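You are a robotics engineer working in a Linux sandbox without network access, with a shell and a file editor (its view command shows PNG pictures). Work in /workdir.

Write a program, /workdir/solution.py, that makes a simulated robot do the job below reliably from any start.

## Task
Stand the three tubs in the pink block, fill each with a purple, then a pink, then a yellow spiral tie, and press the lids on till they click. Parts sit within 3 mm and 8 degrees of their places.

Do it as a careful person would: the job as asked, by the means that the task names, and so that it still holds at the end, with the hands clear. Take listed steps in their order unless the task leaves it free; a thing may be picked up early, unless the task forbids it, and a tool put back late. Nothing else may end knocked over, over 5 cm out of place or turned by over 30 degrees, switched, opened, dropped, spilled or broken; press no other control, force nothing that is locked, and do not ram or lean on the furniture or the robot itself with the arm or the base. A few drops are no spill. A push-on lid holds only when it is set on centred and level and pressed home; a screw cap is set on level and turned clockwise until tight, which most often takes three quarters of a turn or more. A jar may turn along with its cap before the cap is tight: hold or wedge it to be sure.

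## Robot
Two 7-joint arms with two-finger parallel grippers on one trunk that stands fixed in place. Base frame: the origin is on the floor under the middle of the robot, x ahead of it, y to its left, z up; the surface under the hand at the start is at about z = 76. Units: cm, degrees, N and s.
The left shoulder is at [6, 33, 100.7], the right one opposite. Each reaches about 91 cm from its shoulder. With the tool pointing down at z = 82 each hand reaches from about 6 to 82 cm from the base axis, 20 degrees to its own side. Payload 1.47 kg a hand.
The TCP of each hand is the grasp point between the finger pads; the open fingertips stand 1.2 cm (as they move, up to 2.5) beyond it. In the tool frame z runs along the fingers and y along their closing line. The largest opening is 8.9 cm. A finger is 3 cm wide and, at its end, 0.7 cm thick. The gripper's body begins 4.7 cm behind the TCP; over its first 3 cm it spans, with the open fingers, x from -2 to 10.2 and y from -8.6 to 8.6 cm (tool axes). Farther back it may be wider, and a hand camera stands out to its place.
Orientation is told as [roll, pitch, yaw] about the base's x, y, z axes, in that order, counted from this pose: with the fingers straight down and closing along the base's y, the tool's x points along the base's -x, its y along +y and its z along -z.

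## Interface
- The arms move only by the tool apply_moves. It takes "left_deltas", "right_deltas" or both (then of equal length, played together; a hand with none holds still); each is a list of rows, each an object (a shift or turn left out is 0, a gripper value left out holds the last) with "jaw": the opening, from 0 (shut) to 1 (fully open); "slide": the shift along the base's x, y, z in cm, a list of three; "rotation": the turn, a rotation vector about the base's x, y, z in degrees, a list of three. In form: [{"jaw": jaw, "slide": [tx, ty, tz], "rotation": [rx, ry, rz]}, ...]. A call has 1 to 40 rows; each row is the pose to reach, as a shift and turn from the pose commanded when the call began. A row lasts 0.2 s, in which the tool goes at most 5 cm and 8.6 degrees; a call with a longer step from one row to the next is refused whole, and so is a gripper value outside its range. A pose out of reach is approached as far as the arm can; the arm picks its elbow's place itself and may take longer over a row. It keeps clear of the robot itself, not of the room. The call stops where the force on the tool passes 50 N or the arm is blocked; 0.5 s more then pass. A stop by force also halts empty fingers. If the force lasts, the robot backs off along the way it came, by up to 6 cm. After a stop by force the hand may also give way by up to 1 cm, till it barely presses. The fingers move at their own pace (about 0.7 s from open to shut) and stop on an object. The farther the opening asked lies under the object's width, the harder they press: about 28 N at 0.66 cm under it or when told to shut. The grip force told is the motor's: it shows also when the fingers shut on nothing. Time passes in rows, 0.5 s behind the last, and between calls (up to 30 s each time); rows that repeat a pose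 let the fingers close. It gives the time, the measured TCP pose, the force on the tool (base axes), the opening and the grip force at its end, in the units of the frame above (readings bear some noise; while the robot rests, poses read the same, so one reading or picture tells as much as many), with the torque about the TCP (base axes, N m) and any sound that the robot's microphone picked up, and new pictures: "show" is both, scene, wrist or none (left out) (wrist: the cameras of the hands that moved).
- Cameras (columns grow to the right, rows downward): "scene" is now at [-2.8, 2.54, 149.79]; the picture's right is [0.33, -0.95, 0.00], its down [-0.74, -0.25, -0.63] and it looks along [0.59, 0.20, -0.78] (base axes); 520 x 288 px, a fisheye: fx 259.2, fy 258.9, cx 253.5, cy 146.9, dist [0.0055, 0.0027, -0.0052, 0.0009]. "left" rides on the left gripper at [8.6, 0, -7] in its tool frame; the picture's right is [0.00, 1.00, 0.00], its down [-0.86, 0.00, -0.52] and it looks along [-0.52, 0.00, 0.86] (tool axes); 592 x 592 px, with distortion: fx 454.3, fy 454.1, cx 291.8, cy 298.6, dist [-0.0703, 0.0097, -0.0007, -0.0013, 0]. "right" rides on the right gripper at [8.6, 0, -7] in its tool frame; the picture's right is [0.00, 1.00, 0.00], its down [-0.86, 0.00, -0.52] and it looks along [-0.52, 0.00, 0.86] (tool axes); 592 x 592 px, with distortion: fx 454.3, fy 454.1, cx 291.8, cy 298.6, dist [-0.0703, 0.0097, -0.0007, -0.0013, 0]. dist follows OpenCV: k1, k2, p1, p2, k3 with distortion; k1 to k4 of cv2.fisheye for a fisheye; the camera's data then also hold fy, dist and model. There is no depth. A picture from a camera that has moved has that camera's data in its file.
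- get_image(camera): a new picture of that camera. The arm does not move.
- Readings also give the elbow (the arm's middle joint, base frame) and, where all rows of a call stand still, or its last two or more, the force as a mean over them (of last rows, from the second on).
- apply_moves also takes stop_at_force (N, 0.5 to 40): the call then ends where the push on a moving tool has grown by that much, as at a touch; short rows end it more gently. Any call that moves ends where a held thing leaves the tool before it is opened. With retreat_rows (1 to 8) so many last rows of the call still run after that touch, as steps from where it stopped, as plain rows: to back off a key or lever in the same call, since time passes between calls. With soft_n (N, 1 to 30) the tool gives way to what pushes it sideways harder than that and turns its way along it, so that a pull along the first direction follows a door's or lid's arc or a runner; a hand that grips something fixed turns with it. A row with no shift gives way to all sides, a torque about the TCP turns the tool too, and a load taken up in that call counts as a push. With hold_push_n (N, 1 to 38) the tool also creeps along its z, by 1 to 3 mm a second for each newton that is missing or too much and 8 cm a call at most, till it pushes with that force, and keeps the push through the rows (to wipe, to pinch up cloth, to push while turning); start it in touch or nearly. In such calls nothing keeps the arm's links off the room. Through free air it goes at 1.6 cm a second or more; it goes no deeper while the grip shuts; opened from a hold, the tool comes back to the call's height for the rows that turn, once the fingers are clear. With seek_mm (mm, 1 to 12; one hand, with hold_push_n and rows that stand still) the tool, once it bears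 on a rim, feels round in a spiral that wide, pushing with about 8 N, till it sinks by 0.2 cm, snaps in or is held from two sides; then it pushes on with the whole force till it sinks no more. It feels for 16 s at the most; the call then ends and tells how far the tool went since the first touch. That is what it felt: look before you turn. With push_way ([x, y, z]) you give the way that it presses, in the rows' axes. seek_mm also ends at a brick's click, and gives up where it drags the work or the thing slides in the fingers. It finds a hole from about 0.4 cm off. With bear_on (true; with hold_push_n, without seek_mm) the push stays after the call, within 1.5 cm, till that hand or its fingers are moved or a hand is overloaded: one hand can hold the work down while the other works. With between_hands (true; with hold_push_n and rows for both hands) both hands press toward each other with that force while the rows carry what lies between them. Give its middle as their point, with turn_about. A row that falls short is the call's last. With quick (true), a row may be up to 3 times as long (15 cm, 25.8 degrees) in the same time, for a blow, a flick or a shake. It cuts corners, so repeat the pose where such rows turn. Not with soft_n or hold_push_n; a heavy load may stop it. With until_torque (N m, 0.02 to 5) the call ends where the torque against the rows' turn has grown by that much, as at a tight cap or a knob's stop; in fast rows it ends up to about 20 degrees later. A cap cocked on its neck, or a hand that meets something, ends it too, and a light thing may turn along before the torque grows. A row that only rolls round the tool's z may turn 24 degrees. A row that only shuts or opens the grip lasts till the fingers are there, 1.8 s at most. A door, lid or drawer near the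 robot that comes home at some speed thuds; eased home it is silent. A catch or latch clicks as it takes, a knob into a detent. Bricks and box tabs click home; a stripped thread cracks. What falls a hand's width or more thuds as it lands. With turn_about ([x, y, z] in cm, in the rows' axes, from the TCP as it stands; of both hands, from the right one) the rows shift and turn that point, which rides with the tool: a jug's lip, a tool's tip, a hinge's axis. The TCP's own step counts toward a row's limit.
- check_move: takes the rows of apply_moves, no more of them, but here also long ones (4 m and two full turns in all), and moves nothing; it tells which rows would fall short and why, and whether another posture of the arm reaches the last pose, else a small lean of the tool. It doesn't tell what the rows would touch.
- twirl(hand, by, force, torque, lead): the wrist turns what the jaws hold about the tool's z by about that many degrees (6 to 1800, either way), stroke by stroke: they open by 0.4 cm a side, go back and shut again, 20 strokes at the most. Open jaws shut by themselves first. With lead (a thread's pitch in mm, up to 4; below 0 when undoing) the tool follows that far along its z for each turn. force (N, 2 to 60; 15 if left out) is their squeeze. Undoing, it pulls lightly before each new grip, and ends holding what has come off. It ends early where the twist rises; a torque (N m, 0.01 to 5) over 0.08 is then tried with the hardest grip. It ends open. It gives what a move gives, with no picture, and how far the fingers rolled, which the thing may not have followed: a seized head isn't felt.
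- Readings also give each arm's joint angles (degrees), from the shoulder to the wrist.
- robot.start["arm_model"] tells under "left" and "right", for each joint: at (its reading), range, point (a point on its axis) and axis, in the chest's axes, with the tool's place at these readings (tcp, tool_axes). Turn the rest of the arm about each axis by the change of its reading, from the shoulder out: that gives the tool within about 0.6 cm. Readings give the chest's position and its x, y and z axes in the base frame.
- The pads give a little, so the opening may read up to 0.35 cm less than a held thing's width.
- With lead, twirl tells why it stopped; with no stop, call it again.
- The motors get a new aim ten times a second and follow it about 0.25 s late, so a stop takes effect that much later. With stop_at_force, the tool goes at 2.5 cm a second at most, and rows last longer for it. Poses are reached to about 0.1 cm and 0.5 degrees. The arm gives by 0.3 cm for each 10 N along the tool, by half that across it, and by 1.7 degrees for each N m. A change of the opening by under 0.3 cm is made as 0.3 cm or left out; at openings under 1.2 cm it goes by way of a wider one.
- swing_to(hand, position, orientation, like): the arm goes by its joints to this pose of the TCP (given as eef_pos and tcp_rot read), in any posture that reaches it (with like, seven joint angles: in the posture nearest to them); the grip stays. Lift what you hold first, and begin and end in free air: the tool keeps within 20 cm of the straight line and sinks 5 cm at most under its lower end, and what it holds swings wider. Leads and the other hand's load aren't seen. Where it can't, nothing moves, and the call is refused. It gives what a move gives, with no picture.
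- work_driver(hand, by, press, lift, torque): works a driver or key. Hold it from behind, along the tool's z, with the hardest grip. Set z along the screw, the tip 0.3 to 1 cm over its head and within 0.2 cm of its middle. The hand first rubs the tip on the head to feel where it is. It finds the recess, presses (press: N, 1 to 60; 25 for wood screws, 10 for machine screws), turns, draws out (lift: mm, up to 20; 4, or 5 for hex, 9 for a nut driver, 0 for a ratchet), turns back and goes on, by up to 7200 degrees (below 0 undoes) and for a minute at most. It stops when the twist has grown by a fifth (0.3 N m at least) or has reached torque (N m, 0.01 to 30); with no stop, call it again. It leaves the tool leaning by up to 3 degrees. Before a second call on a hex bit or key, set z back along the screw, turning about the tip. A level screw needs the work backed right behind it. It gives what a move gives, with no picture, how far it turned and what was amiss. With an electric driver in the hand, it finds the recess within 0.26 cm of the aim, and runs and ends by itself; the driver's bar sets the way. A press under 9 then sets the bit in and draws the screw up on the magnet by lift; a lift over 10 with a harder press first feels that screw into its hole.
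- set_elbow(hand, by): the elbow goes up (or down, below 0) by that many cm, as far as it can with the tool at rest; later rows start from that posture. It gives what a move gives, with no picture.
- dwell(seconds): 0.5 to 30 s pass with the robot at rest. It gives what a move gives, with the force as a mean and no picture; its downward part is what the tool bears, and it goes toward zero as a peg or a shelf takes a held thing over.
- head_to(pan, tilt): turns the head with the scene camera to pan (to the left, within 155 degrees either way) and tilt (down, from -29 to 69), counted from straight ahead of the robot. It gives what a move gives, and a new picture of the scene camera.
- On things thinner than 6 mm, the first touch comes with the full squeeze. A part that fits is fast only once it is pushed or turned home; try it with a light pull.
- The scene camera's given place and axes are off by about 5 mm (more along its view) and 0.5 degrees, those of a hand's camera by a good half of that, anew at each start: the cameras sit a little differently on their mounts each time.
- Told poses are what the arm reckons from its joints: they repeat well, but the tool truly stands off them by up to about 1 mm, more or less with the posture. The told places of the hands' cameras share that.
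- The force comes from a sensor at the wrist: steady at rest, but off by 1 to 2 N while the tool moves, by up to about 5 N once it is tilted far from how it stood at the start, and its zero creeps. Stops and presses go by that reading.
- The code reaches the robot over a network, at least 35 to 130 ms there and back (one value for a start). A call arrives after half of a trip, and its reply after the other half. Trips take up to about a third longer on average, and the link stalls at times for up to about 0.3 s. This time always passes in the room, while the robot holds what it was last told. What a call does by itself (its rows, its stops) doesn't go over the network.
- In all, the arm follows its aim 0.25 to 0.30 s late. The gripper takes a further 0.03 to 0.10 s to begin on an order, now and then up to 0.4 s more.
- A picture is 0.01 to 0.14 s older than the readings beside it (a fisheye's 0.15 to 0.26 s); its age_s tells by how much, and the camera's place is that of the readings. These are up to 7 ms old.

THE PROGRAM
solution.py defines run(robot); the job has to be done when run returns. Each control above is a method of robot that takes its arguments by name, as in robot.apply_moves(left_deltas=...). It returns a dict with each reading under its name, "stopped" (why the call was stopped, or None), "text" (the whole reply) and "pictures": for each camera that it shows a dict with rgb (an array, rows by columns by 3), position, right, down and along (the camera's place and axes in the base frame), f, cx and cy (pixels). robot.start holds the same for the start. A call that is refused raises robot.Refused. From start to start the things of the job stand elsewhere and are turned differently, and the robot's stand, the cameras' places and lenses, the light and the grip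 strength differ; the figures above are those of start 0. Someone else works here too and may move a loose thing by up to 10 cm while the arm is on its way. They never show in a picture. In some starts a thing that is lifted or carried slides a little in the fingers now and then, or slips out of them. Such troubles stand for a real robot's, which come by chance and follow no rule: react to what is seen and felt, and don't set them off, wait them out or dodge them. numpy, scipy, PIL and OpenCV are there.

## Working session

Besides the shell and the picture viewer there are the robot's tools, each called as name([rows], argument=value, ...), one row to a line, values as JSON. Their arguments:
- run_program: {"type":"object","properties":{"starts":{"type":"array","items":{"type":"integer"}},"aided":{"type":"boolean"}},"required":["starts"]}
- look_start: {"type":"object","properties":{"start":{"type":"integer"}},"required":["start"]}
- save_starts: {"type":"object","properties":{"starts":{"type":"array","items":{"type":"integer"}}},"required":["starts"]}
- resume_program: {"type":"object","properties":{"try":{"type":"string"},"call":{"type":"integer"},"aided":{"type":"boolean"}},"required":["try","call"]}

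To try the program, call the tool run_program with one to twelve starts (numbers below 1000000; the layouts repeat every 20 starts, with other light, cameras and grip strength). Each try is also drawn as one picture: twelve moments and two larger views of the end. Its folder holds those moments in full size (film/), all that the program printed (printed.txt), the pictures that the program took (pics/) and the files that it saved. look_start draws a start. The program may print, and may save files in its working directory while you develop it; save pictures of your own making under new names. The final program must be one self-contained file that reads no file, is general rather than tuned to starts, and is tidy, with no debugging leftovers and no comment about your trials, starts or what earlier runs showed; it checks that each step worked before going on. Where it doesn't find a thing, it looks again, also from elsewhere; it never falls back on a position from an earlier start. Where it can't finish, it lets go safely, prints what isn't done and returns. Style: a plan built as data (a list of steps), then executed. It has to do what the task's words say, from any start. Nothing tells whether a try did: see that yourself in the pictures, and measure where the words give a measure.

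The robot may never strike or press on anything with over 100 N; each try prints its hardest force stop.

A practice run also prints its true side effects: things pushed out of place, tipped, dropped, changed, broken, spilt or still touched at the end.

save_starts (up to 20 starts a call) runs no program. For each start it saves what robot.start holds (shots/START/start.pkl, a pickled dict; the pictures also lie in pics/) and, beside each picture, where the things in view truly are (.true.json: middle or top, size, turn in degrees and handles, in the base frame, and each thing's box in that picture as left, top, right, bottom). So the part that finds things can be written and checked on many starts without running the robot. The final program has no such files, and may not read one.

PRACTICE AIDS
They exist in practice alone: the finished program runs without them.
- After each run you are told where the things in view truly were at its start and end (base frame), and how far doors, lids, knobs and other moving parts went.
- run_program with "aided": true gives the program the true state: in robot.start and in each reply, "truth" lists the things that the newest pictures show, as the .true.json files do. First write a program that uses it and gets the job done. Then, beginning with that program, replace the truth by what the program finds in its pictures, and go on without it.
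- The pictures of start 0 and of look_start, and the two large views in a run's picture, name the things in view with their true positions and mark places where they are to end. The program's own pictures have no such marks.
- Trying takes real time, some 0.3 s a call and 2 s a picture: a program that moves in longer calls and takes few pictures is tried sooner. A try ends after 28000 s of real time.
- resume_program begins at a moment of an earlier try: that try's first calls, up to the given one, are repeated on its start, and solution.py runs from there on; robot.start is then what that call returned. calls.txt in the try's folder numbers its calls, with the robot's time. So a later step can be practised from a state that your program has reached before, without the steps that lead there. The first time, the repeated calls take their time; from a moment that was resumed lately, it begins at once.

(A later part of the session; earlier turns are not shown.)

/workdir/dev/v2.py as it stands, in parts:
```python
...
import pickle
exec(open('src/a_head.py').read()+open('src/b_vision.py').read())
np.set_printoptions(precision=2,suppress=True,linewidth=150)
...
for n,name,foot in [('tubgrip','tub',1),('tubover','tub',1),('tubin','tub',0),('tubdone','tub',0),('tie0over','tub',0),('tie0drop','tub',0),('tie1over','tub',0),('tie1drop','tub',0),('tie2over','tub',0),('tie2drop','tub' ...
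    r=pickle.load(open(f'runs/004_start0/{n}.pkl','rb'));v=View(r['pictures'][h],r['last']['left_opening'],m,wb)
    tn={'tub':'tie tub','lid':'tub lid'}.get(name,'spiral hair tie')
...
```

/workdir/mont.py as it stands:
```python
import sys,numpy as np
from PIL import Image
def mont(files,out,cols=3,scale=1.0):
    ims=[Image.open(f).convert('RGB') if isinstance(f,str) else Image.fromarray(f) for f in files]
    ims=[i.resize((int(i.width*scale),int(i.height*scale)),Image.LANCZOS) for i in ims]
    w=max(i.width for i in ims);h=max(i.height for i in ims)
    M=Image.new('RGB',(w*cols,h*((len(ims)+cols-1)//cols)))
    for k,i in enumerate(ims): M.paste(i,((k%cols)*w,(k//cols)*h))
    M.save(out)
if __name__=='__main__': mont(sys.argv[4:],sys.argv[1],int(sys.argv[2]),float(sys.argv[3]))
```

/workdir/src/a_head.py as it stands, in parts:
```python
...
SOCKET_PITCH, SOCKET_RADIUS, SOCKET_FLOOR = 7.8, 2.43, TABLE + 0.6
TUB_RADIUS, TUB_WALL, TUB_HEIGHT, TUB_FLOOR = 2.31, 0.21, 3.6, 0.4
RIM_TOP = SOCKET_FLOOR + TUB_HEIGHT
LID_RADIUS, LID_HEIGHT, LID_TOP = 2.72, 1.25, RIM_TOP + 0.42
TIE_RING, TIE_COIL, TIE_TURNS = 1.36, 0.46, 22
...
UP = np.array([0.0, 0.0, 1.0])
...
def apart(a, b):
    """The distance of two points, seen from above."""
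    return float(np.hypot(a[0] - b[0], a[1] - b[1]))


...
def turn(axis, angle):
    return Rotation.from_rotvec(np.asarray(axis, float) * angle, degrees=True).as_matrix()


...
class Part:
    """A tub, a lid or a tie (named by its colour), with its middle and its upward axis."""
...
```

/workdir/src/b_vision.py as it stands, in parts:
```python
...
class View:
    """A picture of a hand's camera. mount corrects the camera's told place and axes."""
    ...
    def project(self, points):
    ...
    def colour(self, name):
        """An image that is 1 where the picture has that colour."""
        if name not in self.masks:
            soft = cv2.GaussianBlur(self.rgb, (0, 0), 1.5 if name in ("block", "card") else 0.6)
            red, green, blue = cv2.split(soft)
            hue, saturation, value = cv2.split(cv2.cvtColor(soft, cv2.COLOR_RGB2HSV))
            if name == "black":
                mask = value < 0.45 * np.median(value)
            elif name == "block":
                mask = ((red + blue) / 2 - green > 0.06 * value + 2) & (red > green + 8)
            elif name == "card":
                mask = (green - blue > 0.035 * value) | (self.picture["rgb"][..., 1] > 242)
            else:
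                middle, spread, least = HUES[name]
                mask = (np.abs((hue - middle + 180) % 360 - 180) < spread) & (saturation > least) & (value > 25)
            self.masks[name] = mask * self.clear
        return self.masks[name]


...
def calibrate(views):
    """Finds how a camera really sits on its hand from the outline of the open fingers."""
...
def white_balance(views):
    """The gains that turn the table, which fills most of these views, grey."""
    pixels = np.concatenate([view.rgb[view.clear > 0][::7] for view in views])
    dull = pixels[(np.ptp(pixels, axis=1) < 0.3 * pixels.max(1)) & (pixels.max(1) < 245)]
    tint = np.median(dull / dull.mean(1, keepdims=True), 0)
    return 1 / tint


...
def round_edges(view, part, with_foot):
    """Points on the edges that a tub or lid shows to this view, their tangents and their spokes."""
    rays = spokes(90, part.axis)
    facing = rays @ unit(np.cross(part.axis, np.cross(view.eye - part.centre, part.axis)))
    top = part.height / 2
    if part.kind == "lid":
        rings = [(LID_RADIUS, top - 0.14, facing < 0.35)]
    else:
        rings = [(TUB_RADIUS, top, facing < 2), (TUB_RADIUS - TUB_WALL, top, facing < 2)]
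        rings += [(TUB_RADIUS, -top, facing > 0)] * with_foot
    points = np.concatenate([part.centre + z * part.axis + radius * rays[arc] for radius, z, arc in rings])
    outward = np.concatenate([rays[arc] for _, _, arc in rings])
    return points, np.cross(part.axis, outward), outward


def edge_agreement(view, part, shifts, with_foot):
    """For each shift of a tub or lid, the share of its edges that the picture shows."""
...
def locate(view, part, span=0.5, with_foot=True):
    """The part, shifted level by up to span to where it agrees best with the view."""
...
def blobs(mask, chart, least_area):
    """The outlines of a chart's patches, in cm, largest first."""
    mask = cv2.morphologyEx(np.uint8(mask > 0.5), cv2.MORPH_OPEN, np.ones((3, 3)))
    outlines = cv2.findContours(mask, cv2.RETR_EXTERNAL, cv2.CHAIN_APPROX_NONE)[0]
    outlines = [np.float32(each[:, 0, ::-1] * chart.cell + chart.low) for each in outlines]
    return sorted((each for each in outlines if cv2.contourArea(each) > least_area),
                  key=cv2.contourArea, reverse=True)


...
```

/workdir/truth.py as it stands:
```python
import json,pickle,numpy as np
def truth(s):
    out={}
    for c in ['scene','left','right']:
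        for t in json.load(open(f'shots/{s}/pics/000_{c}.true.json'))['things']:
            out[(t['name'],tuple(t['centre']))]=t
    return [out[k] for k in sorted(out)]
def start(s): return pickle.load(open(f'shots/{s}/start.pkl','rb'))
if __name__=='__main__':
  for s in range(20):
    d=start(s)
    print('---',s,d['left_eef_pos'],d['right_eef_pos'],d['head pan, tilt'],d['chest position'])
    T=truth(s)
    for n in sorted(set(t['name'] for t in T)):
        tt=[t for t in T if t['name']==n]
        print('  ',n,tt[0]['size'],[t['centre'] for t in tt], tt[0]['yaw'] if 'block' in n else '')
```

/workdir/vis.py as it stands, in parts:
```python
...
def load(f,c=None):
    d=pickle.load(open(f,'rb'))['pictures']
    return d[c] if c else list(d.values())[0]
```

```bash
cd /workdir; python3 - <<'E'
s=open('src/b_vision.py').read()
s=s.replace("""            soft = cv2.GaussianBlur(self.rgb, (0, 0), 1.5 if name in ("block", "card") else 0.6)
""","""            unclipped = np.where(self.picture["rgb"] > 251, np.float32(272), self.rgb)
            soft = cv2.GaussianBlur(unclipped, (0, 0), 1.5 if name in ("block", "card") else 0.6)
""")
s=s.replace("""    return sorted((each for each in outlines if cv2.contourArea(each) > least_area),
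                  key=cv2.contourArea, reverse=True)""","""    return sorted((each for each in map(cv2.convexHull, outlines) if cv2.contourArea(each) > least_area),
                  key=cv2.contourArea, reverse=True)""")
open('src/b_vision.py','w').write(s)
s=open('dev/v2.py').read()
s=s.replace("r['last']['left_opening']","{'tubdone':5.56,'lidsee':7,'lidoff':6.2,'liddone':2.5}.get(n,4.64 if 'tub' in n else 5.48 if 'lid' in n else 5 if 'see' in n else 4.4 if 'drop' in n else 3.65)")
open('dev/v2.py','w').write(s)
E
python3 dev/v2.py; python3 dev/t_detect.py 0 20 | grep -i "card\|block"
```

```text
((50.875, 15.0), (25.0, 9.75), 90.0) 239.375
((96.26461029052734, 30.394882202148438), (18.399599075317383, 5.723405361175537), 53.69550704956055) 83.46875
((97.017578125, 11.183290481567383), (15.32410717010498, 6.654335975646973), 48.447383880615234) 75.78125
tubgrip tub [47.  29.5 77.8] [ 0.26 -0.01  0.  ] 0.47 tool [-0.28  0.01  2.42] None
tubover tub [59.4 19.1 80.2] [ 0.37 -0.09  0.  ] 0.45 tool [-0.33  0.01  2.46] (array([59.45, 19.07, 78.05]), np.float64(-1.63))
tubin tub [59.4 19.1 78.4] [ 0.26 -0.04  0.  ] 0.4 tool [-0.27 -0.    2.41] (array([59.44, 19.07, 78.07]), np.float64(-1.63))
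tubdone tub [59.4 19.1 78.4] [ 0.06 -0.04  0.  ] 0.5 tool [-0.07  0.01  9.57] (array([59.46, 19.08, 78.04]), np.float64(-1.58))
tie0over tub [59.4 19.1 78.4] [ 0.04 -0.02  0.  ] 0.22 tool [-0.02 -0.03  4.62] (array([59.45, 19.09, 78.08]), np.float64(-1.58))
tie0drop tub [59.4 19.1 78.4] [ 0.04 -0.06  0.  ] 0.34 tool [-0.03 -0.04  4.63] (array([59.45, 19.07, 78.08]), np.float64(-1.59))
tie1over tub [59.4 19.1 78.4] [ 0.25 -0.15  0.  ] 0.12 tool [-0.18 -0.08  4.57] (array([59.44, 19.09, 78.07]), np.float64(-1.61))
tie1drop tub [59.4 19.1 78.4] [ 0.03 -0.04  0.  ] 0.32 tool [0.06 0.03 4.6 ] (array([59.44, 19.08, 78.06]), np.float64(-1.6))
tie2over tub [59.4 19.1 78.4] [0.79 0.13 0.  ] 0.15 tool [-0.81  0.12  4.58] (array([59.44, 19.09, 78.06]), np.float64(-1.61))
tie2drop tub [59.4 19.1 78.4] [ 0.22 -0.02  0.  ] 0.34 tool [-0.22 -0.02  4.58] (array([59.44, 19.09, 78.06]), np.float64(-1.61))
tie0see purple [50.4  50.9  76.88] [ 0.01 -0.04  0.  ] 0.3 tool [-0.02  0.04 11.08] None
tie0grip purple [50.4  50.9  76.88] [0.17 0.05 0.  ] 0.37 tool [-0.19 -0.    2.15] None
tie0over purple [59.4  19.2  80.88] [ 0.15 -0.1   0.  ] 0.48 tool [-0.13 -0.01  2.15] (array([59.45, 19.09, 78.08]), np.float64(-1.58))
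tie0drop purple [59.4  19.1  77.47] [ 0.28 -0.02  0.  ] 0.42 tool [-0.26 -0.01  5.56] (array([59.45, 19.07, 78.08]), np.float64(-1.59))
tie1see pink [43.9  51.8  76.88] [-0.03  0.07  0.  ] 0.37 tool [-0.   -0.22 11.04] None
tie1grip pink [43.7  52.1  76.88] [ 0.04 -0.06  0.  ] 0.38 tool [-0.02 -0.03  2.2 ] None
tie1over pink [59.5  19.1  80.78] [ 0.04 -0.07  0.  ] 0.41 tool [-0.06  0.    2.2 ] (array([59.44, 19.09, 78.07]), np.float64(-1.61))
tie1drop pink [59.5  19.   78.38] [ 0.11 -0.09  0.  ] 0.39 tool [-0.12 -0.12  4.62] (array([59.44, 19.08, 78.06]), np.float64(-1.6))
tie2see yellow [46.5  -6.6  76.88] [ 0.08 -0.09  0.  ] 0.43 tool [-0.11 -0.14 11.08] None
tie2grip yellow [46.5 -6.7 76.9] [ 0.2  -0.06  0.  ] 0.44 tool [-0.19  0.    2.08] None
tie2over yellow [59.4 19.1 80.9] [0.15 0.02 0.  ] 0.46 tool [-0.17  0.    2.08] (array([59.44, 19.09, 78.06]), np.float64(-1.61))
tie2drop yellow [59.4 19.1 79.3] [ 0.17 -0.02  0.  ] 0.53 tool [-0.18 -0.02  3.68] (array([59.44, 19.09, 78.06]), np.float64(-1.61))
lidsee lid [34.2 20.7 76.6] [ 0.09 -0.09  0.  ] 0.91 tool [-0.11 -0.08 11.3 ] None
lidgrip lid [34.3  20.6  76.72] [ 0.15 -0.04  0.  ] 0.92 tool [-0.25 -0.03  1.78] None
lidover lid [59.5  19.1  81.72] [ 0.23 -0.07  0.  ] 0.92 tool [-0.33 -0.03  1.82] (array([59.45, 19.09, 78.08]), np.float64(-1.6))
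lidon lid [59.5  19.1  80.12] [ 0.29 -0.07  0.  ] 0.9 tool [-0.38 -0.02  1.85] (array([59.45, 19.08, 78.08]), np.float64(-1.6))
lidoff lid [59.5 19.  80.1] [ 0.14 -0.04  0.  ] 0.88 tool [-0.56 -0.23  3.77] (array([59.45, 19.08, 78.02]), np.float64(-1.62))
liddone lid [59.4 19.2 80. ] [ 0.17 -0.07  0.  ] 0.9 tool [-0.19  0.02  7.91] (array([59.47, 19.06, 78.06]), np.float64(-1.61))
card [ 0.04 -0.32 -0.23] [0.19 0.47 0.57] [0.42 1.22 1.27]
```

```bash
cd /workdir; cat > dev/v3.py <<'E'
import sys; sys.path.insert(0,'/workdir')
from truth import truth,start
from mont import mont
import pickle
exec(open('src/a_head.py').read()+open('src/b_vision.py').read())
np.set_printoptions(precision=2,suppress=True,linewidth=150)
h='left'
d=start(0);v=View(d['pictures'][h],d[h+'_opening'],np.zeros(6),np.ones(3));m=calibrate([v]);wb=white_balance([v]);print(m)
ims=[]
for n,name,w in [('tubgrip','tub',4.64),('tubover','tub',4.64),('lidover','lid',5.48)]:
    r=pickle.load(open(f'runs/004_start0/{n}.pkl','rb'));v=View(r['pictures'][h],w,m,wb)
    tn={'tub':'tie tub','lid':'tub lid'}.get(name,'spiral hair tie')
    t=max([t for t in r['truth'] if t['name']==tn and apart(t['centre'],v.tcp)<2],key=lambda t:t['centre'][2])
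    c=np.array(t['centre'])
    for dz in np.arange(-.1,.41,.05):
        p=locate(v,Part(name,c+[0,0,dz]),.5,True);print(n,p.centre-c,round(p.score,3))
    p=locate(v,Part(name,c+[0,0,.07]),.5,True)
    im=cv2.resize(v.picture['rgb'][250:510,170:420],None,fx=2.5,fy=2.5,interpolation=cv2.INTER_CUBIC)
    im=np.clip((im.astype(float)-60)*1.6,0,255).astype(np.uint8)
    for u in v.project(round_edges(v,p,True)[0])[::2]: cv2.circle(im,tuple(((u-[170,250]+.5)*2.5-.5).round().astype(int)),1,(0,255,0),-1)
    ims.append(im)
mont(ims,'/tmp/m.png',3)
E
python3 dev/v3.py
```

```text
[-0.01  0.23 -0.18  0.13  0.18 -0.07]
tubgrip [ 0.38 -0.03 -0.1 ] 0.496
tubgrip [ 0.33 -0.03 -0.05] 0.498
tubgrip [ 0.27 -0.02  0.  ] 0.47
tubgrip [0.2  0.   0.05] 0.427
tubgrip [0.31 0.08 0.1 ] 0.399
tubgrip [ 0.02 -0.03  0.15] 0.473
tubgrip [-0.09 -0.03  0.2 ] 0.567
tubgrip [-0.16 -0.02  0.25] 0.658
tubgrip [-0.2  -0.03  0.3 ] 0.688
tubgrip [-0.25 -0.03  0.35] 0.676
tubgrip [-0.3  -0.02  0.4 ] 0.579
tubover [ 0.47 -0.09 -0.1 ] 0.439
tubover [ 0.42 -0.09 -0.05] 0.47
tubover [ 0.38 -0.09  0.  ] 0.454
tubover [ 0.31 -0.09  0.05] 0.403
tubover [ 0.12 -0.16  0.1 ] 0.411
tubover [ 0.08 -0.12  0.15] 0.481
tubover [ 0.03 -0.09  0.2 ] 0.571
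tubover [-0.02 -0.09  0.25] 0.611
tubover [-0.06 -0.09  0.3 ] 0.597
tubover [-0.12 -0.09  0.35] 0.548
tubover [-0.17 -0.12  0.4 ] 0.439
lidover [ 0.41 -0.08 -0.1 ] 0.929
lidover [ 0.34 -0.06 -0.05] 0.926
lidover [ 0.27 -0.08  0.  ] 0.911
lidover [ 0.2  -0.06  0.05] 0.926
lidover [ 0.12 -0.08  0.1 ] 0.916
lidover [ 0.06 -0.08  0.15] 0.887
lidover [-0.02 -0.08  0.2 ] 0.846
lidover [-0.08 -0.09  0.25] 0.805
lidover [-0.14 -0.09  0.3 ] 0.792
lidover [-0.22 -0.09  0.35] 0.754
lidover [-0.28 -0.11  0.4 ] 0.735
```

View /tmp/m.png

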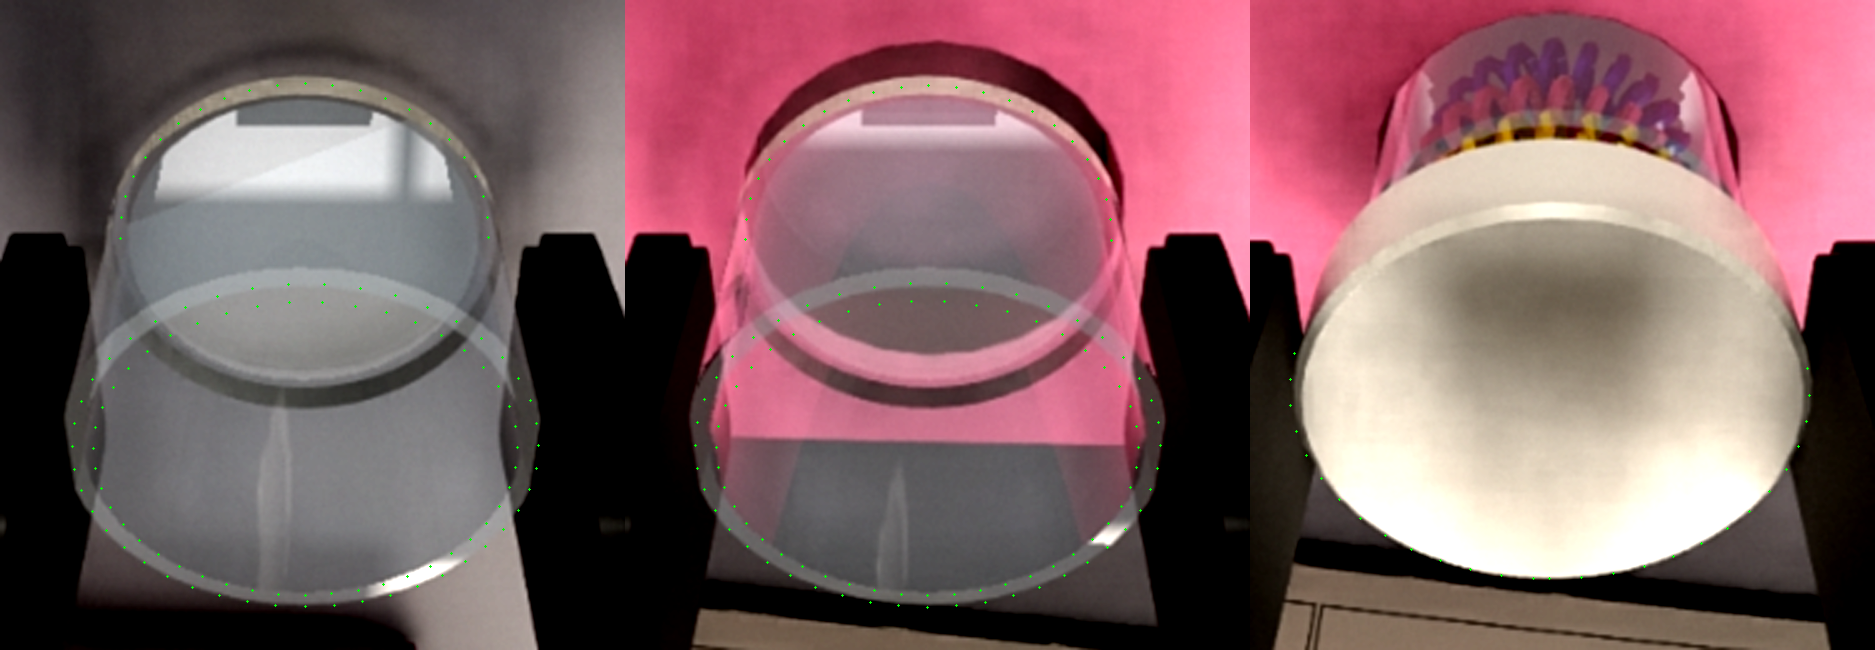

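```bash
cd /workdir; python3 - <<'E'
s=open('src/b_vision.py').read()
s=s.replace("""        rings = [(LID_RADIUS, top - 0.14, facing < 0.35)]
""","""        rings = [(LID_RADIUS, top - LID_BEVEL, facing < 0.2), (LID_RADIUS, -top, facing > 0.4)]
""").replace("[(TUB_RADIUS, -top, facing > 0)]","[(TUB_RADIUS, -top, facing > 0.3)]")
open('src/b_vision.py','w').write(s)
s=open('src/a_head.py').read()
s=s.replace("LID_RADIUS, LID_HEIGHT, LID_TOP = 2.72, 1.25,","LID_RADIUS, LID_HEIGHT, LID_BEVEL, LID_TOP = 2.7, 1.25, 0.1,").replace("2.31, 0.21, 3.6","2.35, 0.2, 3.6")
open('src/a_head.py','w').write(s)
E
cat > dev/v4.py <<'E'
import sys; sys.path.insert(0,'/workdir')
from truth import truth,start
import pickle
from scipy.optimize import minimize
exec(open('src/a_head.py').read()+open('src/b_vision.py').read())
np.set_printoptions(precision=3,suppress=True,linewidth=150)
h='left'
d=start(0);v=View(d['pictures'][h],d[h+'_opening'],np.zeros(6),np.ones(3));m=calibrate([v]);wb=white_balance([v])
for n,name,w in [('tubgrip','tub',4.64),('tubover','tub',4.64),('tubin','tub',4.64),('lidgrip','lid',5.48),('lidover','lid',5.48),('lidon','lid',5.48)]:
    r=pickle.load(open(f'runs/004_start0/{n}.pkl','rb'));v=View(r['pictures'][h],w,m,wb)
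    tn={'tub':'tie tub','lid':'tub lid'}.get(name,'spiral hair tie')
    t=max([t for t in r['truth'] if t['name']==tn and apart(t['centre'],v.tcp)<2],key=lambda t:t['centre'][2])
    c=np.array(t['centre'])
    def f(x):
        global TUB_RADIUS,TUB_WALL,LID_RADIUS,LID_BEVEL
        if name=='tub':TUB_RADIUS,TUB_WALL=x[2:4]
        else: LID_RADIUS,LID_BEVEL=x[2:4]
        return -edge_agreement(v,Part(name,c+[x[0],x[1],.07],axis=turn([0,1,0],x[4]*20)@UP),np.zeros((1,3)),n!='tubin')[0]
    best=None
    rng=np.random.default_rng(0)
    for k in range(8):
        x0=np.r_[.1,-.05,(2.35,.2) if name=='tub' else (2.7,.1),0]+rng.normal(0,.03,5)
        o=minimize(f,x0,method='Nelder-Mead',options=dict(initial_simplex=np.vstack([x0,x0+np.eye(5)*.04]),xatol=.002,fatol=.001))
        if best is None or o.fun<best.fun:best=o
    print(n,best.x*[1,1,1,1,20],round(-best.fun,3),t['tilt'])
E
python3 dev/v4.py
```

```text
tubgrip [ 0.082 -0.033  2.348  0.204 -0.976] 0.752 0
tubover [ 0.181 -0.097  2.369  0.213 -0.273] 0.719 0
tubin [ 0.071 -0.04   2.353  0.209 -0.021] 0.709 0
lidgrip [ 0.091 -0.031  2.687  0.115 -0.211] 0.925 0
lidover [ 0.158 -0.06   2.703  0.136 -0.71 ] 0.853 1
lidon [ 0.169 -0.068  2.703  0.091  0.317] 0.881 1
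```

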